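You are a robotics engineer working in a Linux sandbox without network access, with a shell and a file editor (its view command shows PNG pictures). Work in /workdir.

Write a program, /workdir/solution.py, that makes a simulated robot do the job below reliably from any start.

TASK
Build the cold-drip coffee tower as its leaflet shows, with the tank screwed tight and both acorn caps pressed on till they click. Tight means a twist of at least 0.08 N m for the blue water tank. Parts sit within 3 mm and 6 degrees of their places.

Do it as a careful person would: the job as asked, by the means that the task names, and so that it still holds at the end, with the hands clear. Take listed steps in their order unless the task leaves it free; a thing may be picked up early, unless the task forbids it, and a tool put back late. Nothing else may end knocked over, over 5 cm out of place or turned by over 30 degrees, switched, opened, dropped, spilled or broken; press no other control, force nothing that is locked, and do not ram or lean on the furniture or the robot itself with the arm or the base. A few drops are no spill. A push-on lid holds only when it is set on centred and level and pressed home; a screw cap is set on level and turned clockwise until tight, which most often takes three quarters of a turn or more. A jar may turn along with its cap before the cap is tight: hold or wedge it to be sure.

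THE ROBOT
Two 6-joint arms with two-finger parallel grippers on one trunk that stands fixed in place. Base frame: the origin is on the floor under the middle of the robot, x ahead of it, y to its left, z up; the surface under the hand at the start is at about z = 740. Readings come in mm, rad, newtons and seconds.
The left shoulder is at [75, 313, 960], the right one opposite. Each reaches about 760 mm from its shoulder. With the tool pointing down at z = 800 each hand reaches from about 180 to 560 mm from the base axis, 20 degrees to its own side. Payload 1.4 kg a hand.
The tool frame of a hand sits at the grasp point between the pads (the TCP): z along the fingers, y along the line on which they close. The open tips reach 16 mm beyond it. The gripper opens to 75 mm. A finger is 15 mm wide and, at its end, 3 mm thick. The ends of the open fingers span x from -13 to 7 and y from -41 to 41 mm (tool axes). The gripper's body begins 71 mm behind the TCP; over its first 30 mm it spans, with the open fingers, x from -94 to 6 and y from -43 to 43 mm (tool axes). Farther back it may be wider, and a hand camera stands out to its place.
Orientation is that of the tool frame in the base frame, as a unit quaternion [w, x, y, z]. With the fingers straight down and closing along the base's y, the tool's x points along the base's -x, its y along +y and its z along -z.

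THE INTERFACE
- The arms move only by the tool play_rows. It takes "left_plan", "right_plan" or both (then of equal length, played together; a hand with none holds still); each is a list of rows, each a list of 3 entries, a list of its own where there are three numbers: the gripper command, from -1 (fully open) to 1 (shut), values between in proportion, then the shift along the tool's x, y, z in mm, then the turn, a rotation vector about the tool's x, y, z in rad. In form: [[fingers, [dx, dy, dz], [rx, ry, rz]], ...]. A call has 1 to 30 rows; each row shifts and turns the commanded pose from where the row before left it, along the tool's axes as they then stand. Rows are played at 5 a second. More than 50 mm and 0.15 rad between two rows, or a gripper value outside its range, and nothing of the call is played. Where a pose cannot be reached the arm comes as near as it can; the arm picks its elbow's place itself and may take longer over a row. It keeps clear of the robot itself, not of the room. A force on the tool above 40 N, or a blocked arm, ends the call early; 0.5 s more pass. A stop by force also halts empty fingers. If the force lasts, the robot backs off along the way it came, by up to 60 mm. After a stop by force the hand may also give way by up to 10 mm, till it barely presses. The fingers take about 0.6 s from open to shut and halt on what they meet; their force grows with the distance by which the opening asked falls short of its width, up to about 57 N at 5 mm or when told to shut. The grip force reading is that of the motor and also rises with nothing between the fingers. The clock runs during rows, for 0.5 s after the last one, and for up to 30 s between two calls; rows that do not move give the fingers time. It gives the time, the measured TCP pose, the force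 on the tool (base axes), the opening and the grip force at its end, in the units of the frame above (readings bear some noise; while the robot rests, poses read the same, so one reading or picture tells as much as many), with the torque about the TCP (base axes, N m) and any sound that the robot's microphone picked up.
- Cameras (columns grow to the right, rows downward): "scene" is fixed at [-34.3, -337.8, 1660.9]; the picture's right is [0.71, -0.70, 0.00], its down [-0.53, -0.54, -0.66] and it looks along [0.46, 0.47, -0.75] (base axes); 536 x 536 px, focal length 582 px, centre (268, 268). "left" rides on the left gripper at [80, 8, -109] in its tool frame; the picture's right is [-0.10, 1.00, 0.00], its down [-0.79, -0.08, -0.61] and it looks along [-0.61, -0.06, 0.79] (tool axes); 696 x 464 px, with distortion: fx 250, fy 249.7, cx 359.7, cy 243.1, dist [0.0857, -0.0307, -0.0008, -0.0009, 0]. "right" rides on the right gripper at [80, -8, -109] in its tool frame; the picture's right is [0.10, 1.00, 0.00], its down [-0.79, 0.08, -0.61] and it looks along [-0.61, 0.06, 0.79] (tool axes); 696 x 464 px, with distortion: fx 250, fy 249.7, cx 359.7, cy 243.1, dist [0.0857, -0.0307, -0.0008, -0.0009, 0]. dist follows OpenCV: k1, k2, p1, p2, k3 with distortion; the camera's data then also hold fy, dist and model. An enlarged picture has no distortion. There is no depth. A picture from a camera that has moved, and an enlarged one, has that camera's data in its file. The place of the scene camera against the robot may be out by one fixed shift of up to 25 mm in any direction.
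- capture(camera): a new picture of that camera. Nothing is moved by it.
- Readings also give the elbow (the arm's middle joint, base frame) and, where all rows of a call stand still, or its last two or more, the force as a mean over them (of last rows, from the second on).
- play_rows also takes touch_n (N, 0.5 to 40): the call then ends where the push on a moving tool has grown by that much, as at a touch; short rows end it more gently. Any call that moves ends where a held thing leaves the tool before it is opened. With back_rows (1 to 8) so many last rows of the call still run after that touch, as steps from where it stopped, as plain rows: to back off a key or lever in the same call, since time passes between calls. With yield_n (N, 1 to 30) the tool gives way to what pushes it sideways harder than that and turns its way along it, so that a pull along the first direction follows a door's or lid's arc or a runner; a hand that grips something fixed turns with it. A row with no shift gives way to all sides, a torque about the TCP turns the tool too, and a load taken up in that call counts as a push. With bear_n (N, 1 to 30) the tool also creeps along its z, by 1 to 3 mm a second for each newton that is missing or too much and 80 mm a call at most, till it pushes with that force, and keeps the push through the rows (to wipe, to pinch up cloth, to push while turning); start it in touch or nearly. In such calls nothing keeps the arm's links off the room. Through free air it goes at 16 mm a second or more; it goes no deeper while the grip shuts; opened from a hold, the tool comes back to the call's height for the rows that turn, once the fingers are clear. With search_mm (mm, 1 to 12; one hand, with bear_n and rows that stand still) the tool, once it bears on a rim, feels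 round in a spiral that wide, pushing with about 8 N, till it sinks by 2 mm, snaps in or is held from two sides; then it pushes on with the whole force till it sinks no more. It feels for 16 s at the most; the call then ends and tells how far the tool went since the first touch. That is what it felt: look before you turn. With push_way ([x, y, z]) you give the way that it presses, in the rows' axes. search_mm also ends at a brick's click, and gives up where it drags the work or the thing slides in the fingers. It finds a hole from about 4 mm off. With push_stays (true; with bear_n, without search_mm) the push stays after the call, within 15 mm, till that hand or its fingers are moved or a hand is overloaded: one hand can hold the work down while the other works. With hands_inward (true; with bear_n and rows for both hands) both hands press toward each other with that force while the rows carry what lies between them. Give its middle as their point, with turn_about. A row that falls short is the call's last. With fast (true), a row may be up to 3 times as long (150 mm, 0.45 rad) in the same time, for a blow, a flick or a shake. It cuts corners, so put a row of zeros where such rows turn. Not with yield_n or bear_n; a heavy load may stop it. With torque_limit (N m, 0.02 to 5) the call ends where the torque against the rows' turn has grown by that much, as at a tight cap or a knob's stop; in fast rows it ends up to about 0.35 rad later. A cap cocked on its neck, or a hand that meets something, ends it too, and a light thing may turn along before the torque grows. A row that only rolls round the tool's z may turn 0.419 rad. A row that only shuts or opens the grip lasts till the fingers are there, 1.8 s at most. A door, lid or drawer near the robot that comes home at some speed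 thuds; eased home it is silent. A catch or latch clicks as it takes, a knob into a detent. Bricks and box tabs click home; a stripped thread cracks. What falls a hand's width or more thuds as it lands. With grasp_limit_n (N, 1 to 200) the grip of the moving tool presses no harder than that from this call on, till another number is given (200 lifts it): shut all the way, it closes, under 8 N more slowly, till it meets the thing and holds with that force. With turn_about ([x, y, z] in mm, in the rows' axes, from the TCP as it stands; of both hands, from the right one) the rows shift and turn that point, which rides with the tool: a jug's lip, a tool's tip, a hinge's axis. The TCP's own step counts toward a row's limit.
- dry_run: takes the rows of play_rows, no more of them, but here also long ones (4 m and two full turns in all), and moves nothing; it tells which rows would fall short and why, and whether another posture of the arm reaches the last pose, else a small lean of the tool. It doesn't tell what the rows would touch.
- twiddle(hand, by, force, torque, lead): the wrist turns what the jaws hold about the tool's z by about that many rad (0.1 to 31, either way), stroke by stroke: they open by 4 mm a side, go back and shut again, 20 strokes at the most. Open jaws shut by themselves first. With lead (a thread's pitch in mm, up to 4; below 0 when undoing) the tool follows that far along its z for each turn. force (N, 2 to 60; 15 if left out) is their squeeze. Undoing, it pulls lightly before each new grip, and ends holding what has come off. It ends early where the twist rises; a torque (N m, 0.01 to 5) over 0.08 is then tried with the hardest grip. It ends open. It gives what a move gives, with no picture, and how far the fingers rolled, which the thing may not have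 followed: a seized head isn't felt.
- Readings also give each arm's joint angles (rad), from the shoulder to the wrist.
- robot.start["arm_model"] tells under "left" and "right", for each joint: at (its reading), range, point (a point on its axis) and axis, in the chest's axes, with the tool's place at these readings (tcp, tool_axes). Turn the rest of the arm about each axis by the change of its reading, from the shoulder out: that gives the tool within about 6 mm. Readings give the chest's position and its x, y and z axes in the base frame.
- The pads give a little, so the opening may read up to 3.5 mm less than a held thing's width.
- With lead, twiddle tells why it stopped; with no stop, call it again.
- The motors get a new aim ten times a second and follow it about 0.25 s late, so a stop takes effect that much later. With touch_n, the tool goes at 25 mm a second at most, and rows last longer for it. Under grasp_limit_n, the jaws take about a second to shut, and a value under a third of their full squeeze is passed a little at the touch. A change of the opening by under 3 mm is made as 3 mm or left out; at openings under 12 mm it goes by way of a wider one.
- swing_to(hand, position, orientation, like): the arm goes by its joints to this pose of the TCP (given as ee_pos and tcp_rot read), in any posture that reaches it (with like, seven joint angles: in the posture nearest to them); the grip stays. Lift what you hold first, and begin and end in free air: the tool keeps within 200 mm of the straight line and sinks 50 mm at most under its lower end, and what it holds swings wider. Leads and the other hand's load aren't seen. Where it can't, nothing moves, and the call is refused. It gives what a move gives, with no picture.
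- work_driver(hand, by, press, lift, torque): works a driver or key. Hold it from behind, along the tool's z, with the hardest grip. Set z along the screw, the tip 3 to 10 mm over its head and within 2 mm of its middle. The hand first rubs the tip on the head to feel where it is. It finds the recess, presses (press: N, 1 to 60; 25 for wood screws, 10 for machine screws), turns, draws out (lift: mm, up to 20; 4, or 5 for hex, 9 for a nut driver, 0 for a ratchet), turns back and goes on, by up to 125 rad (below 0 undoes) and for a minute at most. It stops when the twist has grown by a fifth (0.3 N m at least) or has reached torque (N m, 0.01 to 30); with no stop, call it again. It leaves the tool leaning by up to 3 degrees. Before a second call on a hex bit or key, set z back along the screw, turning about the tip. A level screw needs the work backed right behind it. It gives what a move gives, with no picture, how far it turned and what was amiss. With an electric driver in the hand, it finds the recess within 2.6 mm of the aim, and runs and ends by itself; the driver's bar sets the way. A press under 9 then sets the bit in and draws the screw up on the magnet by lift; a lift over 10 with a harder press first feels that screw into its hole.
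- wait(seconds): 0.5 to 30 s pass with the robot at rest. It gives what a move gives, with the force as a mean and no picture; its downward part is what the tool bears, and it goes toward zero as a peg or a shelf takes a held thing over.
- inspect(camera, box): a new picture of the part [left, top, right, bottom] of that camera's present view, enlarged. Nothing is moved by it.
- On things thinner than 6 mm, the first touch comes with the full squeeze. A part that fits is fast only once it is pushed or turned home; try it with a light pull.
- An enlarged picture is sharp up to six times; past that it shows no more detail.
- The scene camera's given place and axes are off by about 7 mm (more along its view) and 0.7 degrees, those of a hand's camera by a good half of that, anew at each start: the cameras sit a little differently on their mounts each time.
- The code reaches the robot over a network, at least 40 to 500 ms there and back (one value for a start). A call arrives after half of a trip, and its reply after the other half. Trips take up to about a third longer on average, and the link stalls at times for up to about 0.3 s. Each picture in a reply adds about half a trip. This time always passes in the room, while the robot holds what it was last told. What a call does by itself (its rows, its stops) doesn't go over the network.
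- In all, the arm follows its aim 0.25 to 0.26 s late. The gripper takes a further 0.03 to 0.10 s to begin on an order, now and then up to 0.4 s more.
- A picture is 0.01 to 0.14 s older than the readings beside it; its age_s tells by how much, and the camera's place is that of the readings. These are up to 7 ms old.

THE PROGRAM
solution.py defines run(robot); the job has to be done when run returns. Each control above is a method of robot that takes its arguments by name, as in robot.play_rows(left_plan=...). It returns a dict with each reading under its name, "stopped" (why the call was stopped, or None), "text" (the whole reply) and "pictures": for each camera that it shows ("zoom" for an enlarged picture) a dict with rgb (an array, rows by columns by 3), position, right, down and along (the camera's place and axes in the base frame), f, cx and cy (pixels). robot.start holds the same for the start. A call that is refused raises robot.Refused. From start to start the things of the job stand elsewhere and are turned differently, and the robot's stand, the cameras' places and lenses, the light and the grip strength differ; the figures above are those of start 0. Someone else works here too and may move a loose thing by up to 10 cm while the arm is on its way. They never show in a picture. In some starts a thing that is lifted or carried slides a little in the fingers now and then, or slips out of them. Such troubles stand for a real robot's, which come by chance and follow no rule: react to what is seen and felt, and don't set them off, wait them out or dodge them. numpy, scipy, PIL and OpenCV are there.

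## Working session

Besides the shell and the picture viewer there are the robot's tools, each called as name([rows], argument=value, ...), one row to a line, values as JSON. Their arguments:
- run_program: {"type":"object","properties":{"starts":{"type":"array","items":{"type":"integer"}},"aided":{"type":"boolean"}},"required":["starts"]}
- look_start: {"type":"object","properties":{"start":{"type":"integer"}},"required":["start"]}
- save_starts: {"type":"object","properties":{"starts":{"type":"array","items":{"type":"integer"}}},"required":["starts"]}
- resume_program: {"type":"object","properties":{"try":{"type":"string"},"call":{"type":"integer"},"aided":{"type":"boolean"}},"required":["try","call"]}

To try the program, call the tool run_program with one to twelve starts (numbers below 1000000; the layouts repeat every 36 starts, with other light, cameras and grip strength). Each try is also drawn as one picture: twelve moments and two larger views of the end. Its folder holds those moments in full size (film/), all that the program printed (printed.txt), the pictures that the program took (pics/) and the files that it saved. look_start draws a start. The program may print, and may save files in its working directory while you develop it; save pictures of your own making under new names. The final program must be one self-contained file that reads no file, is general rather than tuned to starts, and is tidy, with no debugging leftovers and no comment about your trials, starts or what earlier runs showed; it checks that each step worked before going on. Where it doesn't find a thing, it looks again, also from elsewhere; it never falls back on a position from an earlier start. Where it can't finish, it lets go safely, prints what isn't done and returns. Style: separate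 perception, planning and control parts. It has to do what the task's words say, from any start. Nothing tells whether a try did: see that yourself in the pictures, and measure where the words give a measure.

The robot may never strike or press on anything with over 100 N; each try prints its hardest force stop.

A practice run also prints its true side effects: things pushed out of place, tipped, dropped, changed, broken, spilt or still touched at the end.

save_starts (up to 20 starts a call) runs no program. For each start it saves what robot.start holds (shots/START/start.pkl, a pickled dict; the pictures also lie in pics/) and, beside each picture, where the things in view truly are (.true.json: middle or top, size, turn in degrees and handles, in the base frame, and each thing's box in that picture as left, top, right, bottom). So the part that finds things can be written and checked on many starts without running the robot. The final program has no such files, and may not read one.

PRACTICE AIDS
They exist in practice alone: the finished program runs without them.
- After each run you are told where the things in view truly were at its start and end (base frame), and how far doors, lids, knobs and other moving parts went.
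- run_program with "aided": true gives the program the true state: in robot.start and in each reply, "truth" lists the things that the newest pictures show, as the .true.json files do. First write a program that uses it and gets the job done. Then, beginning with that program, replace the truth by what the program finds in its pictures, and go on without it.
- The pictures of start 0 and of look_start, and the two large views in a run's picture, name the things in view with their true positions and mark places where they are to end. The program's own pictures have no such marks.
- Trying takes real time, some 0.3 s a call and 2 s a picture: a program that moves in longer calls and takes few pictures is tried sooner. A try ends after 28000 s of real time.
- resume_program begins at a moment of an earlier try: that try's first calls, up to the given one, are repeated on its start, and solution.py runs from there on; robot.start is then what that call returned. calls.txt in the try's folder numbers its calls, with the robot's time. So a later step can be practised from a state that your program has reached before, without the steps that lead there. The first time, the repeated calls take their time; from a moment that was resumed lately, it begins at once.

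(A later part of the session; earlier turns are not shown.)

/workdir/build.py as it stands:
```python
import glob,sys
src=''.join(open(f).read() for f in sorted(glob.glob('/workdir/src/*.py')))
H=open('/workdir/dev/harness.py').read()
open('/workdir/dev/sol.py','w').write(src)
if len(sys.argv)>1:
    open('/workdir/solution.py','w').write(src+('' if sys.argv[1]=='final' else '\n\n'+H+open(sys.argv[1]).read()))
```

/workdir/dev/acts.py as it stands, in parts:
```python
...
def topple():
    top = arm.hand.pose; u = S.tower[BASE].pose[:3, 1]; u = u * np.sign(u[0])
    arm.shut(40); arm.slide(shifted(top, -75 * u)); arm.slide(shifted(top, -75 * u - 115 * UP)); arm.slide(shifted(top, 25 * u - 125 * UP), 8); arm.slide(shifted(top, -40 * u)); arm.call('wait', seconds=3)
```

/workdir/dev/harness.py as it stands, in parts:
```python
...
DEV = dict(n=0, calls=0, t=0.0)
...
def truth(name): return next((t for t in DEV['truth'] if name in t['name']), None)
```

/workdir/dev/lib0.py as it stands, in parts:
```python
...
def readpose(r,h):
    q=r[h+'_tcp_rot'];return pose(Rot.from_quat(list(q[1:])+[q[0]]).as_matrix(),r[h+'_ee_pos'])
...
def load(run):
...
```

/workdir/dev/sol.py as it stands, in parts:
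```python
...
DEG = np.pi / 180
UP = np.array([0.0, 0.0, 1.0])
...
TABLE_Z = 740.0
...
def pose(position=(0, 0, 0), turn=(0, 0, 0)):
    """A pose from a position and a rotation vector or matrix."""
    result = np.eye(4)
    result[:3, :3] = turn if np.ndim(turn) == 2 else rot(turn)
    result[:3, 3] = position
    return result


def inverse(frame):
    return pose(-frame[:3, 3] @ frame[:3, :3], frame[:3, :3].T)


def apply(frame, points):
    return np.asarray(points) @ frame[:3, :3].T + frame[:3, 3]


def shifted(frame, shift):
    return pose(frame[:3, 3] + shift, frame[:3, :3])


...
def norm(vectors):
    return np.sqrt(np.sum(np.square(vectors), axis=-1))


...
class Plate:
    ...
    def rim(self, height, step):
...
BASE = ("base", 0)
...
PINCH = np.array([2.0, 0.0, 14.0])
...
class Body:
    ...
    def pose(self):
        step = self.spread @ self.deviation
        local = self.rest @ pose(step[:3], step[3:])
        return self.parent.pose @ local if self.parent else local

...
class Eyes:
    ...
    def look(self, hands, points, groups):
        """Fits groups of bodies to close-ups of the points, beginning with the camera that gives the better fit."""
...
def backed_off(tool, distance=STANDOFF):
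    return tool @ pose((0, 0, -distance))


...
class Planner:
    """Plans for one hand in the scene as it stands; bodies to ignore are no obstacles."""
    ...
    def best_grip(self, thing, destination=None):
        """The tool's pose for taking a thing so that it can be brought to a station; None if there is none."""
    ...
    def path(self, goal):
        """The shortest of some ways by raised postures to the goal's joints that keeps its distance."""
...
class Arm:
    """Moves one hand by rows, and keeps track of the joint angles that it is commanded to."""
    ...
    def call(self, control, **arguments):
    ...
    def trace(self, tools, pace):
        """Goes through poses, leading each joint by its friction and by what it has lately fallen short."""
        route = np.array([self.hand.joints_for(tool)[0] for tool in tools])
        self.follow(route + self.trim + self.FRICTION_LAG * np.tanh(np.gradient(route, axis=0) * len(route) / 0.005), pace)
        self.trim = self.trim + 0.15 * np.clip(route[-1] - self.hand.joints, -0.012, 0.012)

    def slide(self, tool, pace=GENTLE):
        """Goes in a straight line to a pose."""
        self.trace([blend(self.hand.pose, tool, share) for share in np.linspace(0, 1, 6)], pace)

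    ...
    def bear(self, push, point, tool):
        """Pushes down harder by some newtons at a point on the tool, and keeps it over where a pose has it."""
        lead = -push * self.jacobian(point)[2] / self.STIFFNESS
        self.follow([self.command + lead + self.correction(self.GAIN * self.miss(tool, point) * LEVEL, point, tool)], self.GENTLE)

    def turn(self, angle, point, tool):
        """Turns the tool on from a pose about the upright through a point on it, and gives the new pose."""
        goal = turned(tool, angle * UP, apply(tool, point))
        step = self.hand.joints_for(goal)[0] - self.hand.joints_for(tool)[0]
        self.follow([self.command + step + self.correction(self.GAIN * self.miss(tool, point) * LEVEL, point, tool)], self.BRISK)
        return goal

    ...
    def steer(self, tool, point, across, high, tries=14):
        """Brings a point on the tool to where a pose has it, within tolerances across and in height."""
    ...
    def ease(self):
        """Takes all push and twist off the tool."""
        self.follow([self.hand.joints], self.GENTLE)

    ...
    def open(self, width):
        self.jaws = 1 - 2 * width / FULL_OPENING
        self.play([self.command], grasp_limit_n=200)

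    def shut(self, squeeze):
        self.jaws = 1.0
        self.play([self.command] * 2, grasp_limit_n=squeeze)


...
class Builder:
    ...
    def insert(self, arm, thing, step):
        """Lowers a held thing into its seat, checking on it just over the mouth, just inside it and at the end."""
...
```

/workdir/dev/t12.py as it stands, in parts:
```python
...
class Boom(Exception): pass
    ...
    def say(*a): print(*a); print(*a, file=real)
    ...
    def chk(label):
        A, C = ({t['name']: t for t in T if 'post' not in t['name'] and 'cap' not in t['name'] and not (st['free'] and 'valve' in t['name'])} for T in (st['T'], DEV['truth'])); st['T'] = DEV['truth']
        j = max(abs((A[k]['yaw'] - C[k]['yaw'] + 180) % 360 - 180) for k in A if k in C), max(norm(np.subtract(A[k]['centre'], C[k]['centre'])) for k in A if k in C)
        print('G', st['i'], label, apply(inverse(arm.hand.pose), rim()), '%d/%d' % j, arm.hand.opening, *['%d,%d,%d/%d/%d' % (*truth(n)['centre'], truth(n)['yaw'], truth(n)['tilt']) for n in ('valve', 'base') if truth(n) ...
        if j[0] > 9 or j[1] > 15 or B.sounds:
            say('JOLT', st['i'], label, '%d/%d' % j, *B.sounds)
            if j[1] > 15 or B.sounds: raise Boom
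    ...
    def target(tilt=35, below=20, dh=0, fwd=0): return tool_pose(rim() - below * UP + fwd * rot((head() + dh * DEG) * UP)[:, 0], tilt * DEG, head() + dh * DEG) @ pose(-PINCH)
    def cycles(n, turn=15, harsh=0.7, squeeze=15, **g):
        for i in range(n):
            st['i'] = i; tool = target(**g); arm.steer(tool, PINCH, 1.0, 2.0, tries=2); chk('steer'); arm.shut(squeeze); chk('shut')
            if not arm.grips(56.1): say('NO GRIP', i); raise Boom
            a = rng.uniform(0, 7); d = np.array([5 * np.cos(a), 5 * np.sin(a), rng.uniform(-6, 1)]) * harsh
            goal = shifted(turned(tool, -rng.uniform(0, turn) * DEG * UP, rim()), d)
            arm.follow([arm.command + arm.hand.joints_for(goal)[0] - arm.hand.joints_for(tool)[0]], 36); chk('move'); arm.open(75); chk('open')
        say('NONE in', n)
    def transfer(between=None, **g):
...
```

```bash
cd /workdir && cat > tmp/q.py <<'E'
import sys,glob; sys.path.insert(0,'/workdir/dev')
import lib0,numpy as np
for d in sorted(glob.glob('/workdir/runs/0[2-9]*')):
    n=d.split('/')[-1]
    if n[:3] in ('045','047','048','049'): continue
    try: L=lib0.load(d)
    except Exception: continue
    hist=[]
    for i,e in enumerate(L):
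        r=e['r']
        if 'left_ee_pos' not in r or not r.get('truth'): continue
        T={t['name']:t for t in r['truth']}
        if 'drip valve' not in T: continue
        v=T['drip valve']; w=(e['tag'] or {}).get('where',['','']); w=w[-3] if len(w)>2 else ''
        hist.append((i,w,r['left_width'],v['centre'],v['tilt'],T, lib0.readpose(r,'left')[:3,3]))
        if len(hist)>1:
            A=hist[-2][5]; ks=[k for k in T if k in A and 'post' not in k and 'cap' not in k and 'lid' not in k]
            if np.linalg.norm(hist[-2][6]-hist[-2][3])>95 or np.linalg.norm(hist[-2][6]-hist[-2][3])<50 or np.linalg.norm(hist[-1][6]-hist[-2][6])>25: continue
            mv={k:np.linalg.norm(np.subtract(T[k]['centre'],A[k]['centre'])) for k in ks}
            if max(mv.values())>12:
                print(n,i,' '.join('%s w%.0f z%d t%d|'%(h[1][:5],h[2],h[3][2],h[4]) for h in hist[-4:]),' '.join('%s:%d'%(k.split()[-1][:3] if 'shelf' not in k else k[:3],m) for k,m in mv.items() if m>2)); break
E
python3 tmp/q.py | cut -c1-230 | head -50
```

```text
023_start13 902 turn w56 z948 t1| turn w56 z948 t1| ease w56 z948 t1| screw w74 z806 t113| fil:2 dis:2 squ:223 val:220
023_start14 935 steer w75 z948 t0| screw w55 z951 t0| accom w55 z951 t0| get_c w69 z922 t46| car:3 fun:5 rou:10 col:12 cup:14 fil:16 dis:20 squ:47 val:46
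023_start17 809 turn w55 z948 t1| turn w55 z948 t1| ease w55 z948 t1| screw w75 z808 t125| rou:2 col:3 cup:4 fil:4 dis:6 squ:221 val:218
023_start4 1039 turn w55 z949 t1| turn w55 z950 t2| turn w55 z950 t2| turn w55 z949 t7| rou:9 col:10 cup:13 fil:14 dis:17 squ:3 val:4
023_start7 874 turn w56 z948 t1| ease w56 z948 t1| screw w74 z955 t3| accom w74 z762 t24| rou:2 cup:3 fil:5 dis:211 squ:383 val:376
037_start17 15 steer w75 z948 t0| steer w75 z948 t0| steer w75 z948 t0| run w0 z947 t10| rou:7 col:6 cup:8 dis:12 squ:24 val:24
038_start17 6 turn w55 z948 t2| ease w55 z948 t2| run w56 z948 t2| run w75 z987 t13| rou:7 col:6 cup:7 dis:8 squ:34 val:43
051_start13 863 screw w56 z948 t1| bear w56 z948 t0| turn w56 z948 t1| turn w30 z755 t68| bas:4 pad:3 car:3 fun:3 rou:4 col:9 cup:8 fil:6 dis:1105 squ:255 val:306
053_start46 904 lower w55 z969 t6| lower w55 z969 t6| lower w55 z969 t6| lower w55 z963 t20| rou:11 col:12 cup:15 fil:15 dis:19 squ:29 val:26
053_start52 880 turn w55 z948 t1| ease w55 z948 t1| screw w75 z950 t1| persi w75 z928 t23| rou:7 col:8 cup:11 fil:13 dis:19 squ:32 val:31
053_start54 971 turn w55 z948 t0| turn w55 z948 t1| ease w55 z948 t1| screw w75 z949 t12| rou:9 col:9 cup:10 fil:11 dis:13 squ:19 val:19
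053_start55 1260 steer w31 z948 t4| steer w31 z948 t4| steer w31 z948 t4| come_ w29 z918 t25| rou:7 col:8 cup:9 fil:8 dis:13 squ:107 val:106
055_start54 8 run w75 z948 t0| trace w75 z948 t0| trace w75 z948 t0| run w62 z885 t67| bas:2 pad:2 col:204 cup:263 fil:301 dis:218 squ:1679 val:1389
056_start54 8 run w75 z948 t0| trace w75 z948 t0| trace w75 z948 t0| run w69 z795 t112| bas:6 pad:7 car:8 fun:6 rou:3 col:66 cup:82 fil:83 dis:185 squ:186 val:184
058_start54 64 trace w75 z948 t0| run w55 z948 t0| <modu w55 z949 t1| run w75 z927 t21| rou:12 col:13 cup:13 fil:12 dis:18 squ:79 val:78
060_start54 29 trace w75 z948 t0| run w55 z948 t0| run w55 z948 t0| run w75 z944 t22| rou:8 col:9 cup:12 fil:13 dis:227 squ:78 val:79
062_start54 22 trace w0 z948 t2| trace w0 z948 t3| trace w0 z948 t0| trace w3 z948 t7| rou:8 col:9 cup:12 fil:12 dis:15 squ:20 val:20
064_start54 38 lower w55 z773 t4| lower w55 z773 t4| ease w55 z773 t4| trans w75 z767 t90| val:91
069_start54 39 trace w75 z772 t0| cycle w55 z772 t0| cycle w55 z775 t1| cycle w75 z793 t66| val:68
```

```bash
cd /workdir && cat > dev/pace.py <<'E'
# real seconds per simulated second for each step of a run, from the times of the harness's own files
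import sys,os,re,glob,numpy as np
for run in sys.argv[1:]:
    d='/workdir/runs/'+run; marks=[]
    for l in open(d+'/out.txt'):
        m=re.match(r'CHECKPOINT (\w+) call (\d+) t ([\d.]+) cpu (\d+)',l)
        if m and m[1]!='end': marks.append((m[1],int(m[2]),float(m[3]),int(m[4]),os.path.getmtime(d+'/L/state_%s.pkl'%m[1])))
    print('%-12s'%run,*['%s:%.1f'%(b[0],(b[4]-a[4])/(b[2]-a[2])) for a,b in zip(marks,marks[1:])])
E
python3 dev/pace.py $(cd runs; ls -d 023_* 051_* 053_*) | cut -c1-200
```

```text
023_start0   0:1.1 1:1.8 2:1.5 3:2.2 4:2.4 5:1.9 6:1.6 7:2.4 8:1.9 9:2.0 10:2.5 11:2.2 12:2.2 13:2.6 14:3.0 15:2.1 16:4.1 17:1.5
023_start11  0:1.2 1:1.7 2:1.9 3:2.0 4:2.0 5:1.8 6:1.9 7:2.1 8:1.7 9:1.7 10:2.2 11:2.3 12:2.1 13:2.5 14:2.9 15:2.8 16:4.0 17:1.9
023_start13  0:1.3 1:1.6 2:1.9 3:1.9 4:1.9 5:1.8 6:1.9 7:2.2 8:2.0 9:1.9 10:1.8 11:2.5 12:2.7 13:2.5 14:2.7 15:2.2
023_start14  0:1.2 1:1.6 2:1.8 3:1.8 4:1.8 5:1.8 6:1.9 7:2.1 8:1.8 9:1.9 10:2.0 11:2.2 12:1.7 13:2.7 14:2.9 15:2.3
023_start17  0:1.1 1:1.7 2:2.0 3:2.0 4:2.0 5:1.7 6:1.7 7:2.5 8:1.6 9:1.9 10:2.1 11:2.1 12:1.7 13:2.7 14:2.7 15:2.8
023_start18  0:1.2 1:1.5 2:1.8 3:2.0 4:2.1 5:2.2 6:1.8 7:2.0 8:1.8 9:1.5 10:2.1 11:2.3 12:2.7 13:2.8 14:3.1 15:1.9 16:4.0 17:1.4
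023_start3   0:1.2 1:1.7 2:1.9 3:2.1 4:2.0 5:1.9 6:1.8 7:1.9 8:1.7 9:1.9 10:2.1 11:2.0 12:1.9 13:2.7 14:3.0 15:2.6 16:4.2 17:2.3
023_start4   0:1.3 1:1.9 2:1.9 3:2.2 4:1.8 5:2.1 6:1.7 7:1.8 8:1.8 9:1.7 10:2.3 11:2.3 12:2.0 13:2.8 14:3.2 15:2.1
023_start6   0:1.1 1:1.7 2:1.7 3:1.9 4:2.2 5:1.9 6:1.8 7:2.0 8:2.0 9:2.0 10:2.0 11:2.3 12:2.2 13:2.5 14:3.2 15:2.5 16:4.1 17:1.4
023_start7   0:1.2 1:1.9 2:2.1 3:2.1 4:2.0 5:1.7 6:1.5 7:2.3 8:1.9 9:1.8 10:2.2 11:2.1 12:1.9 13:3.1 14:3.1 15:2.3
051_start1   0:1.2 1:1.4 2:1.5 3:1.5 4:1.8 5:1.6 6:1.4 7:1.5 8:1.6 9:1.8 10:1.9 11:1.6 12:1.9 13:2.0 14:2.3 15:1.7 16:3.7 17:1.6
051_start13  0:1.0 1:1.4 2:1.2 3:1.5 4:1.5 5:1.4 6:1.1 7:1.7 8:1.3 9:1.3 10:1.8 11:1.8 12:1.7 13:2.1 14:2.5 15:2.2
051_start14  0:1.0 1:1.3 2:1.3 3:1.5 4:1.6 5:1.3 6:1.2 7:1.7 8:1.7 9:1.2 11:5.2 10:-1.6 11:1.7 12:1.2 13:2.1 14:2.6 15:2.0 16:3.5 17:1.7
051_start17  0:1.1 1:1.4 2:1.4 3:1.7 4:1.3 5:1.3 6:1.6 7:1.6
051_start2   0:1.0 1:1.4 2:1.3 3:1.5 4:1.7 5:1.6 6:1.4 7:1.4 8:1.6 9:1.4 10:1.6 11:2.2 12:1.8 13:2.1 14:2.2 15:1.8 16:3.6 17:1.7
051_start4   0:1.1 1:1.6 2:1.2 3:1.5 4:1.7 5:1.6 6:1.2 7:1.7 8:1.6 9:1.4 11:3.6 10:-1.9 11:1.9 12:1.5 13:2.4 14:2.4 15:2.1 16:3.7 17:1.4
051_start5   0:1.1 1:1.4 2:1.3 3:1.4 4:1.6 5:1.7
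051_start7   0:1.0 1:1.3 2:1.4 3:1.4 4:1.5 5:1.4 6:1.2 7:1.7 8:1.4 9:1.5 10:1.7 11:2.1 12:1.5 13:2.1 14:2.4 15:2.1 16:3.6 17:1.6
051_start8   0:1.0 1:1.3 2:1.3 3:1.5 4:1.4 5:1.4 6:1.3 7:1.6 8:1.4 9:1.2 10:1.6 11:1.6 12:1.5 13:2.1 14:2.4 15:2.1 16:3.6 17:1.4
051_start9   0:1.1 1:1.5 2:1.3 3:1.5 4:1.6 5:1.5 6:1.4 7:1.5 8:1.5 9:1.6 10:1.8 11:1.6
053_start36  0:0.9 1:1.2 2:1.3 3:1.3 4:1.6 5:1.3 6:1.2 7:1.4 8:1.3 9:1.5 10:1.4 11:1.5 12:1.8 13:2.0 14:2.3 15:1.7 16:3.3 17:1.7
053_start39  0:1.1 1:1.2 2:1.4 3:1.3 4:1.4 5:1.3 6:1.3 7:1.6 8:1.6 9:1.6 10:1.7 11:1.6 12:1.4 13:2.4 14:2.4 15:1.8 16:3.4 17:1.6
053_start42  0:0.9 1:1.2 2:1.2 3:1.3 4:1.4 5:1.3 6:1.3 7:1.5 8:1.3 9:1.4 10:1.7 11:1.8 12:1.6 13:2.1 14:2.3 15:1.9 16:3.5 17:1.5
053_start46  0:0.9 1:1.3 2:1.2 3:1.3 4:1.3 5:1.3 6:1.1 7:1.5 8:1.7 9:1.0 11:4.4 10:-1.3 11:1.3 12:1.4 13:2.0 14:2.1 15:1.6
053_start48 
053_start51  0:0.9 1:1.1 2:1.2 3:1.2 4:1.3 5:1.4 6:1.4 7:1.7 8:1.5 9:1.1 10:1.5 11:1.7 12:1.5 13:1.8 14:2.0 15:1.9 16:3.3 17:1.5
053_start52  0:0.9 1:1.2 2:1.3 3:1.4 4:1.5 5:1.4 6:1.3 7:1.7 8:1.8 9:1.0 10:1.4 11:1.9 12:1.6 13:2.0 14:2.2 15:1.8
053_start54  0:0.9 1:1.1 2:1.2 3:1.4 4:1.3 5:1.2 6:1.3 7:1.6 8:1.4 9:1.3 10:1.7 11:1.8 12:1.6 13:2.0 14:2.4 15:1.8
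053_start55  0:0.9 1:1.0 2:1.3 3:1.2 4:1.4 5:1.1 6:1.3 7:1.3 8:1.4 9:1.1 10:1.7 11:1.5 12:1.6 13:30.1 14:-26.7 15:2.0 16:3.2 13:2.7
053_start83 
```

```bash
cd /workdir && cat > tmp/q.py <<'E'
# true in-hand shifts of carried things between successive calls while the hand hardly turns
import sys,glob; sys.path.insert(0,'/workdir/dev')
import lib0,numpy as np
from scipy.spatial.transform import Rotation as R
hot={'023_start7','023_start13','023_start14','023_start17','051_start13','053_start52','053_start54','053_start46','053_start42'}
for d in sorted(glob.glob('/workdir/runs/023*')+glob.glob('/workdir/runs/05[13]*'),key=lambda s:(int(s.split('start')[1]),s)):
    n=d.split('/')[-1]; L=lib0.load(d); prev=None; ev=[]; cnt=0; snd=[]
    for i,e in enumerate(L):
        r=e['r']
        if 'left_ee_pos' not in r or not r.get('truth') or e['name']=='inspect': continue
        if r.get('stopped') and 'left the' in r['stopped']+r['text']: snd.append(i)
        P=lib0.readpose(r,'left'); w=r['left_width']; pl=e['kw'].get('left_plan')
        if pl: shut=pl[-1][0]>0.99
        if not pl or not shut or w<5: prev=None; continue
        wh=(e['tag'] or {}).get('where',[])
        loc={t['name']:P[:3,:3].T@(np.array(t['centre'])-P[:3,3]) for t in sorted(r['truth'],key=lambda t:-np.linalg.norm(t['centre']-P[:3,3]))}
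        if 'shut' in wh or prev is None: name=min(loc,key=lambda k:np.linalg.norm(loc[k]-(2,0,14))); 
        elif name in loc and name in prev[1]:
            mv=np.linalg.norm(P[:3,3]-prev[0][:3,3]); s=np.linalg.norm(loc[name]-prev[1][name]); cnt+=1
            if s>3.0+0.025*mv and np.linalg.norm(prev[1][name])<60: ev.append('%d:%s%.0f/%.0f'%(i,name.split()[-1][:3],s,mv))
        prev=(P,loc)
    print('%-12s'%n,'HOT' if n in hot else '   ',cnt,*ev[:9])
E
python3 tmp/q.py | cut -c1-200 | head -40
```

```text
023_start0       400 69:pad21/407 100:car18/326 141:fun13/265 173:pos13/314 224:pos9/230 436:dis13/282 468:pos16/417 510:pos13/348 552:she16/296
051_start1       405
051_start2       416
023_start3       372 652:pos7/6
023_start4       360
051_start4       370
051_start5       123
023_start6       404
023_start7   HOT 287 325:col100/55
051_start7       421 517:pos28/44 629:pos5/5
051_start8       422 639:pos5/4
051_start9       175 71:pad25/429 100:car19/290 135:fun10/157 166:pos12/266 416:dis12/241 447:pos16/384 483:pos17/43 485:pos13/317
023_start11      398 550:she5/48 552:she12/308
023_start13  HOT 319 502:pos14/364 591:she4/47 700:pos3/3 701:pos5/5
051_start13  HOT 319 549:she5/45 616:pos3/3 623:pos3/3 624:pos6/5 863:she252/13
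023_start14  HOT 254 101:car48/48 281:pos11/275 777:pos5/4
051_start14      399 742:pos3/2 749:pos3/4 787:pos3/3
023_start17  HOT 266 651:pos4/5
051_start17      152
023_start18      436 69:pad18/463 103:car15/395 175:pos10/252 440:dis10/274 776:val11/299 1095:lid16/515
053_start36      432 81:pad19/403 114:car16/324 146:fun12/266 185:pos11/311 230:pos9/229 494:dis14/281 529:pos15/420 568:pos14/347 606:she11/294
053_start39      448 778:pos7/6
053_start42  HOT 430 666:pos4/4 710:pos6/6
053_start46  HOT 353 220:pos18/239 445:dis45/44 737:pos5/3 1039:she3/4 1046:she4/4 1056:she3/4 1063:she4/4
053_start48      0
053_start51      405 524:pos22/394 732:she4/3
053_start52  HOT 316
053_start54  HOT 355 69:pad16/462 113:car14/389 186:pos10/253
053_start55      435 606:dis50/49
053_start83      0
```

```bash
cd /workdir && cat >> dev/acts.py <<'E'
def pace(label, n=3, seconds=3):
    out = []
    for i in range(n):
        t = time.time(); arm.call('wait', seconds=seconds); out.append('%.2f' % ((time.time() - t) / seconds))
    say('pace', label, *out)
def sham():
    top = arm.hand.pose; u = S.tower[BASE].pose[:3, 1]; u = u * np.sign(u[0])
    arm.shut(40); arm.slide(shifted(top, -75 * u)); arm.slide(shifted(top, -75 * u - 115 * UP)); arm.slide(shifted(top, -175 * u - 125 * UP), 8); arm.slide(shifted(top, -75 * u)); arm.slide(shifted(top, -40 * u)); pace('off')
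E
cat > dev/variants.txt <<'E'
pace('free', 5); transfer(sham, dh=-14); pace('block', 2); cycles(20)
E
python3 build.py dev/t12.py
```

```text
(no output)
```

resume_program(try="053_start54", call=970, aided=true)

```text
start 54: the program ran to its end; ended at 1371 s after 65 calls; force stops 0; side effects: none; picture: runs/071_start54/film.png
truly, at the start (base frame, mm): tower base middle [563.0, 202.0, 753.0], turned -118.0 degrees; cork pad middle [372.0, 606.0, 756.0], turned -123.0 degrees; small carafe middle [345.0, 517.0, 770.0], turned -95.0 degrees; carafe funnel middle [365.0, 393.0, 750.0], turned -83.0 degrees; two-pin post middle [621.0, 12.0, 809.0], turned -86.0 degrees; two-pin post middle [625.0, -48.0, 809.0], turned -86.0 degrees; round-hole shelf middle [493.0, 477.0, 757.0], turned -77.0 degrees; brass collar middle [412.0, 312.0, 747.0], turned -100.0 degrees; amber brew cup middle [370.0, 220.0, 770.0], turned -97.0 degrees; stemmed filter middle [414.0, 136.0, 765.0], turned -88.0 degrees; drip dish middle [383.0, 56.0, 747.0], turned -94.0 degrees; socket post middle [629.0, -108.0, 798.0], turned -86.0 degrees; socket post middle [633.0, -168.0, 798.0], turned -86.0 degrees; square-hole shelf middle [584.0, 498.0, 757.0], turned -77.0 degrees; drip valve middle [507.0, -16.0, 772.0], turned -106.0 degrees; tank lid middle [460.0, -222.0, 752.0], turned -89.0 degrees
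truly, at the end (base frame, mm): tower base middle [563.0, 202.0, 753.0], turned -118.0 degrees; cork pad middle [563.0, 202.0, 754.0], turned -166.0 degrees; small carafe middle [563.0, 203.0, 789.0], turned -144.0 degrees; carafe funnel middle [458.0, 306.0, 750.0], turned -55.0 degrees; two-pin post middle [532.0, 146.0, 813.0], turned -79.0 degrees; round-hole shelf middle [563.0, 202.0, 855.0], turned -119.0 degrees; brass collar middle [563.0, 203.0, 861.0], turned -111.0 degrees; amber brew cup middle [563.0, 203.0, 874.0], turned -95.0 degrees; stemmed filter middle [563.0, 204.0, 873.0], turned -61.0 degrees; drip dish middle [563.0, 203.0, 906.0], turned -69.0 degrees; socket post middle [593.0, 259.0, 913.0], turned -30.0 degrees; socket post middle [532.0, 146.0, 913.0], turned -47.0 degrees; square-hole shelf middle [562.0, 202.0, 951.0], turned -118.0 degrees; drip valve middle [489.0, -24.0, 772.0], turned -83.0 degrees; tank lid middle [460.0, -222.0, 752.0], turned -89.0 degrees; acorn cap middle [593.0, 259.0, 966.0], turned -56.0 degrees
pace free 0.76 0.79 0.83 0.76 0.84
pace off 1.79 1.67 1.74
put [508.0, -16.0, 772.0] [507.0, -16.0, 772.0]
pace block 0.80 0.82
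JOLT 0 open 12/14
JOLT 1 steer 10/18
```

```bash
cd /workdir && cat > dev/variants.txt <<'E'
R = B.arms['right']; R.shut(50); pace('right shut', 2); R.open(75); arm.steer(target(dh=-14), PINCH, 1.0, 2.0, tries=2); arm.shut(15); pace('held on tower', 3); arm.slide(shifted(arm.hand.pose, 55 * UP)); pace('lifted 15', 6); arm.shut(40); pace('lifted 40', 2); arm.shut(5); pace('lifted 5', 2); topple(); pace('toppled 40', 4); arm.shut(15); pace('toppled 15', 2)
E
cat dev/t13.py | head -50
```

```text
class Boom(Exception): pass
def run(robot):
    real = sys.stdout; B = begin(robot); rng = np.random.default_rng(1); st = dict(i=-1)
    def say(*a): print(*a); print(*a, file=real)
    try:
        B.survey(); S = B.scene; arm = B.arms['left']
        tank, valve = S.named('tank')[0], S.named('valve')[0]; step = DEV['step'] = ('tank', 0)
        S.tower = {('valve', 0): valve}
        def straighten():
            S.stand(valve, valve.pose)
            if step in S.tower: tank.settle(shifted(S.seat(*step)[0], np.clip(tank.position[2] - S.seat(*step)[0][2, 3], 0, 6) * UP), (0.6, 0.6, 1, 0.5, 0.5, 0), valve)
        Scene.straighten = lambda self: straighten()
        B.pick(arm, tank, Planner(S, arm.hand, [tank, B.hands['right']]).best_grip(tank, B.station(step)))
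        B.carry(arm, tank, B.station(step)); B.watch(arm, tank, step, B.tool_for(arm, tank, step, 0)); B.insert(arm, tank, step); S.tower[step] = tank; S.straighten()
        middle = shifted(B.tool_for(arm, tank, step, 0), -S.seat(*step)[0][:3, 3]); foot = inverse(middle)[:3, 3]
        tool = pose(tank.position) @ middle; arm.bear(3, foot, tool)
        for _ in range(2): tool = arm.turn(-10 * DEG, foot, tool)
        arm.ease(); arm.open(FULL_OPENING); hs = []
        def chk(label):
            v = truth('valve'); j = norm(np.subtract(v['centre'], st.get('v', v)['centre'])); st['v'] = v
            print('G', st['i'], DEV['calls'], label, apply(inverse(arm.hand.pose), tank.position + 60.7 * UP), arm.hand.opening, v['centre'], v['yaw'], v['tilt'], *B.sounds)
            if j > 8 or v['tilt'] > 8 or B.sounds: say('JOLT', st['i'], label, '%.0f' % j); raise Boom
        for i in range(70):
            st['i'] = i
            if i % 10 == 0: hs.append('%.1f' % -B.look_at_tower(arm, tank, step)[2]); off = tank.position + 60.7 * UP - truth('valve')['centre']; checkpoint(B, 'c%d' % i)
            rim = truth('valve')['centre'] + off; head = bearing('left', rim) + 8 * DEG
            tilt, below, fwd = (35, 20, 0) if i < 45 else (40, 30, 16)
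            tool = tool_pose(rim - below * UP + fwd * rot(head * UP)[:, 0], tilt * DEG, head) @ pose(-PINCH)
            arm.steer(tool, PINCH, 1.2, 2.0, tries=1); chk('steer'); arm.shut(15); chk('shut')
            a = rng.uniform(0, 7); goal = shifted(turned(tool, -rng.uniform(0, 25) * DEG * UP, rim), (3 * np.cos(a), 3 * np.sin(a), rng.uniform(-4, 1)))
            arm.follow([arm.command + arm.hand.joints_for(goal)[0] - arm.hand.joints_for(tool)[0]], 36); chk('move'); arm.open(75); chk('open')
        say('NONE')
    except Boom: pass
    except Exception as e: fail(); say('EXC', st['i'], str(e)[-130:-80])
    say(*hs)
```

resume_program(try="053_start54", call=970, aided=true)

```text
start 54: the program ran to its end; ended at 1375 s after 45 calls; force stops 0; side effects: tower tank is still touched; picture: runs/072_start54/film.png
truly, at the start (base frame, mm): tower base middle [563.0, 202.0, 753.0], turned -118.0 degrees; cork pad middle [372.0, 606.0, 756.0], turned -123.0 degrees; small carafe middle [345.0, 517.0, 770.0], turned -95.0 degrees; carafe funnel middle [365.0, 393.0, 750.0], turned -83.0 degrees; two-pin post middle [621.0, 12.0, 809.0], turned -86.0 degrees; two-pin post middle [625.0, -48.0, 809.0], turned -86.0 degrees; round-hole shelf middle [493.0, 477.0, 757.0], turned -77.0 degrees; brass collar middle [412.0, 312.0, 747.0], turned -100.0 degrees; amber brew cup middle [370.0, 220.0, 770.0], turned -97.0 degrees; stemmed filter middle [414.0, 136.0, 765.0], turned -88.0 degrees; drip dish middle [383.0, 56.0, 747.0], turned -94.0 degrees; socket post middle [629.0, -108.0, 798.0], turned -86.0 degrees; socket post middle [633.0, -168.0, 798.0], turned -86.0 degrees; square-hole shelf middle [584.0, 498.0, 757.0], turned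 -77.0 degrees; drip valve middle [507.0, -16.0, 772.0], turned -106.0 degrees; tank lid middle [460.0, -222.0, 752.0], turned -89.0 degrees
truly, at the end (base frame, mm): tower base middle [563.0, 202.0, 753.0], turned -118.0 degrees; cork pad middle [563.0, 202.0, 754.0], turned -166.0 degrees; small carafe middle [564.0, 203.0, 789.0], turned -144.0 degrees; carafe funnel middle [458.0, 306.0, 750.0], turned -55.0 degrees; two-pin post middle [537.0, 143.0, 814.0], turned -82.0 degrees; round-hole shelf middle [571.0, 198.0, 856.0], turned -118.0 degrees; brass collar middle [572.0, 197.0, 862.0], turned -109.0 degrees; amber brew cup middle [574.0, 196.0, 875.0], turned -87.0 degrees; stemmed filter middle [574.0, 196.0, 874.0], turned -46.0 degrees; drip dish middle [577.0, 194.0, 906.0], turned -60.0 degrees; socket post middle [612.0, 248.0, 916.0], turned -34.0 degrees; socket post middle [551.0, 136.0, 916.0], turned -49.0 degrees; square-hole shelf middle [589.0, 187.0, 953.0], turned -118.0 degrees; drip valve middle [519.0, 225.0, 986.0], turned -121.0 degrees; tank lid middle [460.0, -222.0, 752.0], turned -89.0 degrees; acorn cap middle [622.0, 243.0, 968.0], turned -61.0 degrees
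pace right shut 0.97 0.91
pace held on tower 4.17 4.60 4.33
pace lifted 15 1.28 1.29 1.23 1.27 1.29 1.27
pace lifted 40 1.39 1.55
pace lifted 5 1.49 1.61
pace toppled 40 1.44 1.37 1.36 1.36
pace toppled 15 1.47 1.52
```

```bash
cd /workdir && cat > tmp/q.py <<'E'
# jolts against the accumulated turn of the tank (hand's turn while shut, less the valve's)
import sys,glob; sys.path.insert(0,'/workdir/dev')
import lib0,numpy as np
for d in sorted(glob.glob('/workdir/runs/0[2-9]*')):
    n=d.split('/')[-1]
    if n[:3] in ('020','021','022','023','045','047','048','049','051','052','053','068'): continue
    try: L=lib0.load(d)
    except Exception: continue
    prev=None; turn=0; ev=[]; cyc=0
    for i,e in enumerate(L):
        r=e['r']
        if 'left_ee_pos' not in r or not r.get('truth'): continue
        T={t['name']:t for t in r['truth'] if 'post' not in t['name'] and 'cap' not in t['name'] and 'lid' not in t['name']}
        if 'drip valve' not in T: continue
        P=lib0.readpose(r,'left'); head=np.degrees(np.arctan2(P[1,1],P[0,1])); w=r['left_width']; v=T['drip valve']
        if prev:
            A=prev[0]; wr=lambda a:(a+180)%360-180
            if 52<w<57.5 and 52<prev[2]<57.5: turn-=wr(head-prev[1])-wr(v['yaw']-A['drip valve']['yaw'])
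            elif (52<w<57.5)!=(52<prev[2]<57.5):
                cyc+=w<57.5
                j=max(abs(wr(A[k]['yaw']-T[k]['yaw'])) for k in A if k in T), max(np.linalg.norm(np.subtract(A[k]['centre'],T[k]['centre'])) for k in A if k in T)
                if j[0]>9 or j[1]>12: ev.append('%s%d@%.0f'%('s' if w<57.5 else 'o',cyc,turn))
                if j[1]>15: break
        prev=(T,head,w)
    print(n,'t0 %.0f'%L[0]['r']['time_s'],'cycles',cyc,'turn %.0f'%turn,*ev)
E
python3 tmp/q.py | cut -c1-200 | head -60
```

```text
035_start17 t0 1279 cycles 0 turn 1
037_start17 t0 1279 cycles 0 turn 22
038_start17 t0 1279 cycles 0 turn 22 o0@22
042_start17 t0 1282 cycles 0 turn 0
043_start11 t0 1151 cycles 0 turn -0
044_start11 t0 1151 cycles 10 turn 427
046_start17 t0 1279 cycles 0 turn -19
050_start14 t0 0 cycles 17 turn 26
050_start17 t0 0 cycles 17 turn 16
050_start7 t0 0 cycles 17 turn 16
054_start52 t0 1172 cycles 0 turn 0 o0@0
055_start54 t0 1256 cycles 0 turn 0
056_start54 t0 1256 cycles 0 turn 0
057_start54 t0 1256 cycles 11 turn 0
058_start54 t0 1256 cycles 11 turn -0 o11@-0
059_start54 t0 1256 cycles 1 turn 0
060_start54 t0 1256 cycles 5 turn 26 o5@26
061_start54 t0 1256 cycles 1 turn 0 s1@0
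062_start54 t0 1256 cycles 0 turn 0
063_start54 t0 1256 cycles 1 turn 4
064_start54 t0 1256 cycles 1 turn 0 o1@0
065_start54 t0 1256 cycles 0 turn 0
066_start54 t0 1256 cycles 0 turn 0
067_start54 t0 1256 cycles 1 turn 10 o1@10
069_start54 t0 1256 cycles 2 turn 5 o2@5
070_start54 t0 1256 cycles 46 turn 239
071_start54 t0 1256 cycles 2 turn 12 o2@12
072_start54 t0 1256 cycles 1 turn 0
```

```bash
cd /workdir && cat dev/jolts.py | head -30; for r in 026 027 028 029 030 031 032 033 034; do echo "== $r $(wc -l < runs/${r}_start17/calls.txt)"; grep -v 'steer\|shut left' runs/${r}_start17/out.txt | cut -c1-150 | tail -4; done | head -60
```

```text
import sys,glob; sys.path.insert(0,'/workdir/dev')
import lib0,numpy as np
for pat in sys.argv[1:]:
  for d in sorted(glob.glob('/workdir/runs/'+pat+'*')):
    L=lib0.load(d);prev=None;out=[]
    for i,e in enumerate(L):
        T=e['r'].get('truth')
        if not T: continue
        base=next((t for t in T if 'base' in t['name']),None)
        if base is None or len(T)<16: continue
        cur={(t['name'],k):t for k,t in enumerate(T) if np.hypot(*np.subtract(t['centre'],base['centre'])[:2])<75}
        if prev:
            ch=[(k[0].split()[-1][:4],int(abs((t['yaw']-prev[k]['yaw']+180)%360-180))) for k,t in cur.items() if k in prev]
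            big=[c for c in ch if c[1]>=3]
            if len([c for c in big if c[0]!='post'])>=2 and not (set(c[0] for c in big)<= {'shel','valv','post'}):
                w=(e['tag'] or {}).get('where',[]);out.append('%d %s %s'%(i,'insp' if e['name']=='inspect' else '>'.join(w[-3:-1]),' '.join('%s%d'%c for c in big[:6])))
        prev=cur
    print(d.split('/')[-1],len(out),' | '.join(out[:3]))
== 026 810
== 027 809
== 028 815
== 029 858
== 030 846
== 031 837
== 032 822
== 033 832
== 034 829grep: runs/026_start17/out.txt: No such file or directory
grep: runs/027_start17/out.txt: No such file or directory
grep: runs/028_start17/out.txt: No such file or directory
grep: runs/029_start17/out.txt: No such file or directory
grep: runs/030_start17/out.txt: No such file or directory
grep: runs/031_start17/out.txt: No such file or directory
grep: runs/032_start17/out.txt: No such file or directory
grep: runs/033_start17/out.txt: No such file or directory
grep: runs/034_start17/out.txt: No such file or directory
```

```bash
cd /workdir && for r in 028 029 030 031 032 033 034 039 040 041; do echo "== $r $(ls runs/${r}_start17 | tr '\n' ' ')"; cut -c1-110 runs/${r}_start17/printed.txt | tail -4; done | head -60; sed -n '/^def run/,$p' runs/029_start17/solution.py | tail -22 | cut -c1-220
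```

```text
== 028 calls.txt film.png printed.txt solution.py 
2 -2,0,-2:2/2 -2,0,0:140/339thud, thud
== 029 calls.txt film.png printed.txt solution.py 
0,0:0/0 0,0:0/0 -1,0:0/1 0,0:0/1 0,0:0/0 0,0:0/0 -1,0:0/1 0,0:0/1 0,0:0/0 0,0:0/0 -1,0:0/1 0,0:1/1 0,0:0/0 0,0
== 030 calls.txt film.png printed.txt solution.py 
0 | -2,0,-2 | -1,0,0 | -1,0,0 | -1,0,0 | 1,-2,0 | -2,-1,0 | -1,-2,0 o60:26/107
before t1342.2 547.5 205.9 1024.2 w 55.7 g 5.0   squar:551,208,951/-73/1
o60 t1344.0 548.5 207.6 1026.3 w 59.7 g 0.1 pop, thud  squar:570,199,953/-80/8
[-8.7, 1.2, 0.0] [0.06, -0.06, -0.05]
== 031 calls.txt film.png printed.txt solution.py 
0 -8: |1,0,0 |2,0,0 g75:39/40
before t1333.7 548.0 209.3 1021.9 w 55.3 g 14.6   squar:554,209,951/-73/0 drip :554,209,948/-75/1
g75 t1335.4 548.5 207.9 1023.2 w 75.0 g 0.1 thud  squar:586,214,965/-34/38 drip :587,214,964/-36/43
[3.3, 1.0, 3.6] [0.02, 0.09, 0.0]
== 032 calls.txt film.png printed.txt solution.py 
 w54.7 |0,-1,0 |0,0,0 |3,0,0 g75:13/26
before t1301.4 549.4 209.5 1021.8 w 54.7 g 15.9   squar:555,209,951/-73/0 drip :555,209,948/-75/1
g75 t1302.8 550.5 209.4 1021.0 w 74.7 g 0.1   squar:540,208,955/-67/12 drip :540,208,953/-68/10
[0.5, 0.3, 2.9] [0.01, 0.07, -0.02]
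== 033 calls.txt film.png printed.txt solution.py 
 |3,0,0 |0,0,0  |-1,0,0 |0,0,0  |3,-1,0 |0,0,0 g75:80/189
before t1312.4 547.0 209.4 1019.9 w 55.5 g 8.4   squar:552,209,951/-73/0 drip :552,209,948/-75/1
g75 t1314.6 545.9 209.7 1020.6 w 74.5 g 0.1 thud  squar:650,223,975/-153/26 drip :650,223,976/-151/27
[3.5, 0.3, 3.6] [0.0, 0.04, -0.04]
== 034 calls.txt film.png printed.txt solution.py 
 |3,0,0 w55.5  |0,0,0 w55.7  |1,0,0 w55.5  |-3,-1,0 w55.9 g66:156/277
before t1311.6 543.7 208.6 1015.0 w 55.9 g 0.9   squar:549,208,951/-73/1 drip :549,208,948/-75/1
g66 t1312.8 544.2 207.8 1016.0 w 65.9 g 0.1   squar:314,247,809/177/155 drip :315,246,811/176/156
[-1.0, 1.4, -0.1] [0.0, -0.05, -0.04]
== 039 calls.txt film.png printed.txt solution.py 
 |2,0,0 g15  |0,0,0 g16  |0,0,0 g15  |-3,-1,0 g16  g53:9/2 |2,-1,0 g16  |-4,-2,0 g16  |2,0,0 g15 g75:132/33
before t1325.2 550.1 211.2 1023.6 w 55.2 g 14.7   squar:554,209,951/-73/0 drip :554,209,948/-73/1
g75 t1326.5 549.7 211.8 1021.9 w 75.0 g 0.0 pop, thud  squar:552,211,952/-76/3 drip :552,211,950/-75/7
[0.0, 0.0, 2.5] [-0.04, 0.09, 0.02]
== 040 calls.txt film.png printed.txt solution.py 
None None  two-:537,271,813/-59/5 two-:574,149,813/-95/4 squa:573,214,951/-74/10 drip:572,213,948/-74/10
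None None  two-:537,271,813/-59/5 two-:574,149,813/-95/4 squa:573,214,951/-74/10 drip:572,213,948/-74/10
None None  two-:537,271,813/-59/5 two-:574,149,813/-95/4 squa:573,214,951/-74/10 drip:572,213,948/-74/10
|2,0,0 |0,0,0 |1,0,0 |-3,-1,0 |2,-1,0 |-2,-2,0 |3,0,0 |0,-2,0 |1,-1,0 |0,-1,0 |2,-3,0 g53:1/8 |-4,-3,1
== 041 calls.txt film.png printed.txt solution.py 

 |2,2,0  |-3,-2,0  |2,2,0  |-3,-3,0  |2,2,0  |-3,-3,0  |2,2,0  |-3,-3,0  |2,1,0  |-2,-2,0  |3,2,0  |-2,-2,0  |
 |-2,-3,0  |3,1,0  |-2,-2,0  |4,2,0  |-2,-2,0  |3,1,0  |-1,-2,0  |4,1,0  |-2,-2,0  |3,1,0  |-2,-3,0  |3,1,0  |
def run(robot):
    grip(robot,0,2,grasp_limit_n=1); r=grip(robot,75); out=[]
    for i in range(24):
        side=(1,-1)[i%2]
        for d,n in ((12*side,3),(-12*side,(1,4)[i//2%2])):
            b=robot.play_rows(left_plan=[[-1,[0,d/n,0],[0,0,0]]]*n); j=jolt(r,b); s=shelf(b); r=b
            out.append('%d,%d:%d/%d%s'%(s['centre'][0]-552,s['centre'][1]-209,*j,b.get('heard','')))
            if j[1]>12 or b.get('heard') or b['stopped']: return print(i,*out,b['stopped'])
    print(*out)
```

```bash
cd /workdir && cat >> dev/acts.py <<'E'
def stroke(first=35, last=-35):
    arm.trace([target(dh=a) for a in np.linspace(0, first, 10)], Arm.BRISK); tool = target(dh=first); arm.steer(tool, PINCH, 1.0, 2.0, tries=3); chk('steer'); arm.shut(15); chk('shut0')
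    foot = apply(inverse(tool), rim() - 60.7 * UP); n = int(abs(first - last) / 15) + 1; arm.bear(3, foot, tool)
    for _ in range(n): tool = arm.turn((last - first) * DEG / n, foot, tool)
    arm.ease(); st['T'] = DEV['truth']; arm.open(75); chk('open0'); say('stroke done, height %.1f' % look())
    arm.trace([target(dh=a) for a in np.linspace(last, 0, 10)], Arm.BRISK)
E
cat > dev/variants.txt <<'E'
stroke(); cycles(16, turn=6)
E
```

```text
(no output)
```

resume_program(try="053_start54", call=970, aided=true)

```text
start 54: the program ran to its end; ended at 1295 s after 26 calls; force stops 1, the hardest at 40 N; side effects: tower cap0 on the floor; picture: runs/073_start54/film.png
truly, at the start (base frame, mm): tower base middle [563.0, 202.0, 753.0], turned -118.0 degrees; cork pad middle [372.0, 606.0, 756.0], turned -123.0 degrees; small carafe middle [345.0, 517.0, 770.0], turned -95.0 degrees; carafe funnel middle [365.0, 393.0, 750.0], turned -83.0 degrees; two-pin post middle [621.0, 12.0, 809.0], turned -86.0 degrees; two-pin post middle [625.0, -48.0, 809.0], turned -86.0 degrees; round-hole shelf middle [493.0, 477.0, 757.0], turned -77.0 degrees; brass collar middle [412.0, 312.0, 747.0], turned -100.0 degrees; amber brew cup middle [370.0, 220.0, 770.0], turned -97.0 degrees; stemmed filter middle [414.0, 136.0, 765.0], turned -88.0 degrees; drip dish middle [383.0, 56.0, 747.0], turned -94.0 degrees; socket post middle [629.0, -108.0, 798.0], turned -86.0 degrees; socket post middle [633.0, -168.0, 798.0], turned -86.0 degrees; square-hole shelf middle [584.0, 498.0, 757.0], turned -77.0 degrees; drip valve middle [507.0, -16.0, 772.0], turned -106.0 degrees; tank lid middle [460.0, -222.0, 752.0], turned -89.0 degrees
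truly, at the end (base frame, mm): tower base middle [563.0, 202.0, 753.0], turned -119.0 degrees; cork pad middle [563.0, 202.0, 754.0], turned -166.0 degrees; small carafe middle [564.0, 202.0, 789.0], turned -144.0 degrees; carafe funnel middle [458.0, 306.0, 750.0], turned -55.0 degrees; two-pin post middle [565.0, 264.0, 815.0], turned -49.0 degrees; two-pin post middle [522.0, 145.0, 814.0], turned -82.0 degrees; round-hole shelf middle [528.0, 206.0, 855.0], turned -103.0 degrees; brass collar middle [526.0, 207.0, 860.0], turned -96.0 degrees; amber brew cup middle [521.0, 209.0, 872.0], turned -74.0 degrees; stemmed filter middle [520.0, 209.0, 871.0], turned -34.0 degrees; drip dish middle [318.0, 206.0, 760.0], turned 173.0 degrees; socket post middle [498.0, 266.0, 894.0], turned 10.0 degrees; socket post middle [498.0, 145.0, 914.0], turned -35.0 degrees; square-hole shelf middle [436.0, 237.0, 869.0], turned -138.0 degrees; drip valve middle [438.0, 237.0, 868.0], turned -134.0 degrees; tank lid middle [460.0, -222.0, 752.0], turned -89.0 degrees
stroke done, height 1.7
EXC 0  the force on the tool passed its limit at 40 N (the readings are from after the stop); the commanded pose is now the measured one
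```

```bash
cd /workdir && cut -c1-200 runs/073_start54/out.txt | tail -14
```

```text
G -1 first [40.  -1.  51.3] 0/1 75.0 562,202,948/-121/0 563,202,753/-118/0
  look 1 c5 t1260 cpu3.4 tank sup 0.51 moved [-0.4 -0.2 -1.4  0.3  0.  -0.1] tower 0 0 0 0 0 0 0 0 0 0 70 90 49 89 75 off seat [ 0.  -0.1  2. ] tilt 0.3 hand 1.2 1.9
   steer 2 True [-0.2  0.9 -1.7] rot [0.1 0.1 0.2]
G -1 steer [-10.4  -0.9  -3.8] 0/0 75.0 562,202,948/-121/0 563,202,753/-118/0
   shut left 54.8 tilt 35 head 14 hand moved [-1.1  1.  -4.   0.2 -0.2  0.1]
G -1 shut0 [-9.3 -1.8  0.2] 1/0 54.8 562,202,948/-120/1 563,202,753/-118/0
G -1 open0 [-9.8  0.4 -1.6] 0/1 74.8 562,202,948/-121/0 563,202,753/-118/0
  look 2 c20 t1285 cpu3.2 tank sup 0.55 moved [-1.1  0.1 -1.3  0.1 -0.1  0.2] tower 0 0 0 0 0 0 0 0 0 0 70 88 56 91 75 off seat [ 0.1 -0.1  1.7] tilt 0.1 hand 1.6 1.7
stroke done, height 1.7
   steer 2 True [0.2 0.8 1.1] rot [0.1 0.  0.2]
G 0 steer [-8.9 -0.8 -1.4] 0/0 74.8 562,202,948/-121/0 563,202,753/-118/0
   TEXT 24 stopped in row 1 (left hand): the force on the tool passed its limit at 40 N (the readings are from after the stop); the commanded pose is now the measured one ['heard: pop, pop, thud, thud
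FAIL Setback('the left arm stopped: stopped in row 1 (left hand): the force on the tool passed its limit at 40 N (the readings are from after the stop); the commanded pose is now the measured one') [(
EXC 0  the force on the tool passed its limit at 40 N (the readings are from after the stop); the commanded pose is now the measured one
```

```bash
cd /workdir && cat >> dev/acts.py <<'E'
def visit(act, *a):
    home = arm.hand.pose; arm.slide(backed_off(home)); high = shifted(backed_off(home), 170 * UP); arm.slide(high, 30)
    act(*a)
    arm.slide(high, 30); arm.slide(backed_off(home), 30); arm.slide(home); B.sounds.clear(); st['T'] = DEV['truth']
def uncrown(back=False):
    shelf = S.tower[('square-hole shelf', 0)]
    tool = Planner(S, arm.hand, [*S.tower.values(), B.hands['right']]).best_grip(shelf)
    arm.slide(backed_off(tool), 30); arm.steer(tool, PINCH, 1.2, 1.5, tries=4); arm.shut(35); say('shelf', arm.hand.opening); pace('shelf held', 2)
    if back:
        arm.slide(shifted(tool, 6 * UP)); arm.slide(tool); down = tool
    else:
        up = shifted(tool, 75 * UP); arm.slide(up); down = shifted(tool, (420, 130, TABLE_Z + 86) - shelf.position); pace('top in air', 2)
        arm.slide(shifted(down, (up[2, 3] - down[2, 3]) * UP), 20); arm.slide(shifted(down, 8 * UP), 20); arm.slide(shifted(down, -3 * UP), 4); pace('top on table', 2)
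    arm.ease(); arm.shut(3); arm.open(75); arm.slide(backed_off(down)); arm.slide(shifted(backed_off(down), (1060 - backed_off(down)[2, 3]) * UP), 30); say('left', truth('square')['centre'], truth('square')['tilt'], *B.sounds)
E
cat > dev/variants.txt <<'E'
transfer(dh=-14); visit(uncrown); cycles(20, turn=8)
E
```

```text
(no output)
```

resume_program(try="053_start54", call=970, aided=true)

```text
start 54: the program ran to its end; ended at 1377 s after 70 calls; force stops 0; side effects: none; picture: runs/074_start54/film.png
truly, at the start (base frame, mm): tower base middle [563.0, 202.0, 753.0], turned -118.0 degrees; cork pad middle [372.0, 606.0, 756.0], turned -123.0 degrees; small carafe middle [345.0, 517.0, 770.0], turned -95.0 degrees; carafe funnel middle [365.0, 393.0, 750.0], turned -83.0 degrees; two-pin post middle [621.0, 12.0, 809.0], turned -86.0 degrees; two-pin post middle [625.0, -48.0, 809.0], turned -86.0 degrees; round-hole shelf middle [493.0, 477.0, 757.0], turned -77.0 degrees; brass collar middle [412.0, 312.0, 747.0], turned -100.0 degrees; amber brew cup middle [370.0, 220.0, 770.0], turned -97.0 degrees; stemmed filter middle [414.0, 136.0, 765.0], turned -88.0 degrees; drip dish middle [383.0, 56.0, 747.0], turned -94.0 degrees; socket post middle [629.0, -108.0, 798.0], turned -86.0 degrees; socket post middle [633.0, -168.0, 798.0], turned -86.0 degrees; square-hole shelf middle [584.0, 498.0, 757.0], turned -77.0 degrees; drip valve middle [507.0, -16.0, 772.0], turned -106.0 degrees; tank lid middle [460.0, -222.0, 752.0], turned -89.0 degrees
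truly, at the end (base frame, mm): tower base middle [563.0, 202.0, 753.0], turned -118.0 degrees; small carafe middle [563.0, 203.0, 789.0], turned -144.0 degrees; carafe funnel middle [458.0, 306.0, 750.0], turned -55.0 degrees; two-pin post middle [532.0, 146.0, 813.0], turned -79.0 degrees; round-hole shelf middle [563.0, 202.0, 855.0], turned -119.0 degrees; brass collar middle [563.0, 202.0, 860.0], turned -111.0 degrees; amber brew cup middle [563.0, 203.0, 874.0], turned -95.0 degrees; stemmed filter middle [563.0, 203.0, 873.0], turned -60.0 degrees; drip dish middle [563.0, 203.0, 905.0], turned -69.0 degrees; socket post middle [447.0, 189.0, 793.0], turned -35.0 degrees; socket post middle [388.0, 76.0, 793.0], turned -47.0 degrees; square-hole shelf middle [418.0, 132.0, 831.0], turned -118.0 degrees; drip valve middle [522.0, -62.0, 792.0], turned -142.0 degrees; tank lid middle [460.0, -222.0, 752.0], turned -89.0 degrees; acorn cap middle [447.0, 189.0, 846.0], turned -62.0 degrees; acorn cap middle [388.0, 76.0, 846.0], turned -73.0 degrees
put [506.0, -16.0, 772.0] [507.0, -16.0, 772.0]
shelf 48.2
pace shelf held 3.83 4.18
pace top in air 2.57 2.74
pace top on table 1.81 1.85
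left [418.0, 132.0, 831.0] 0
JOLT 0 open 26/51
```

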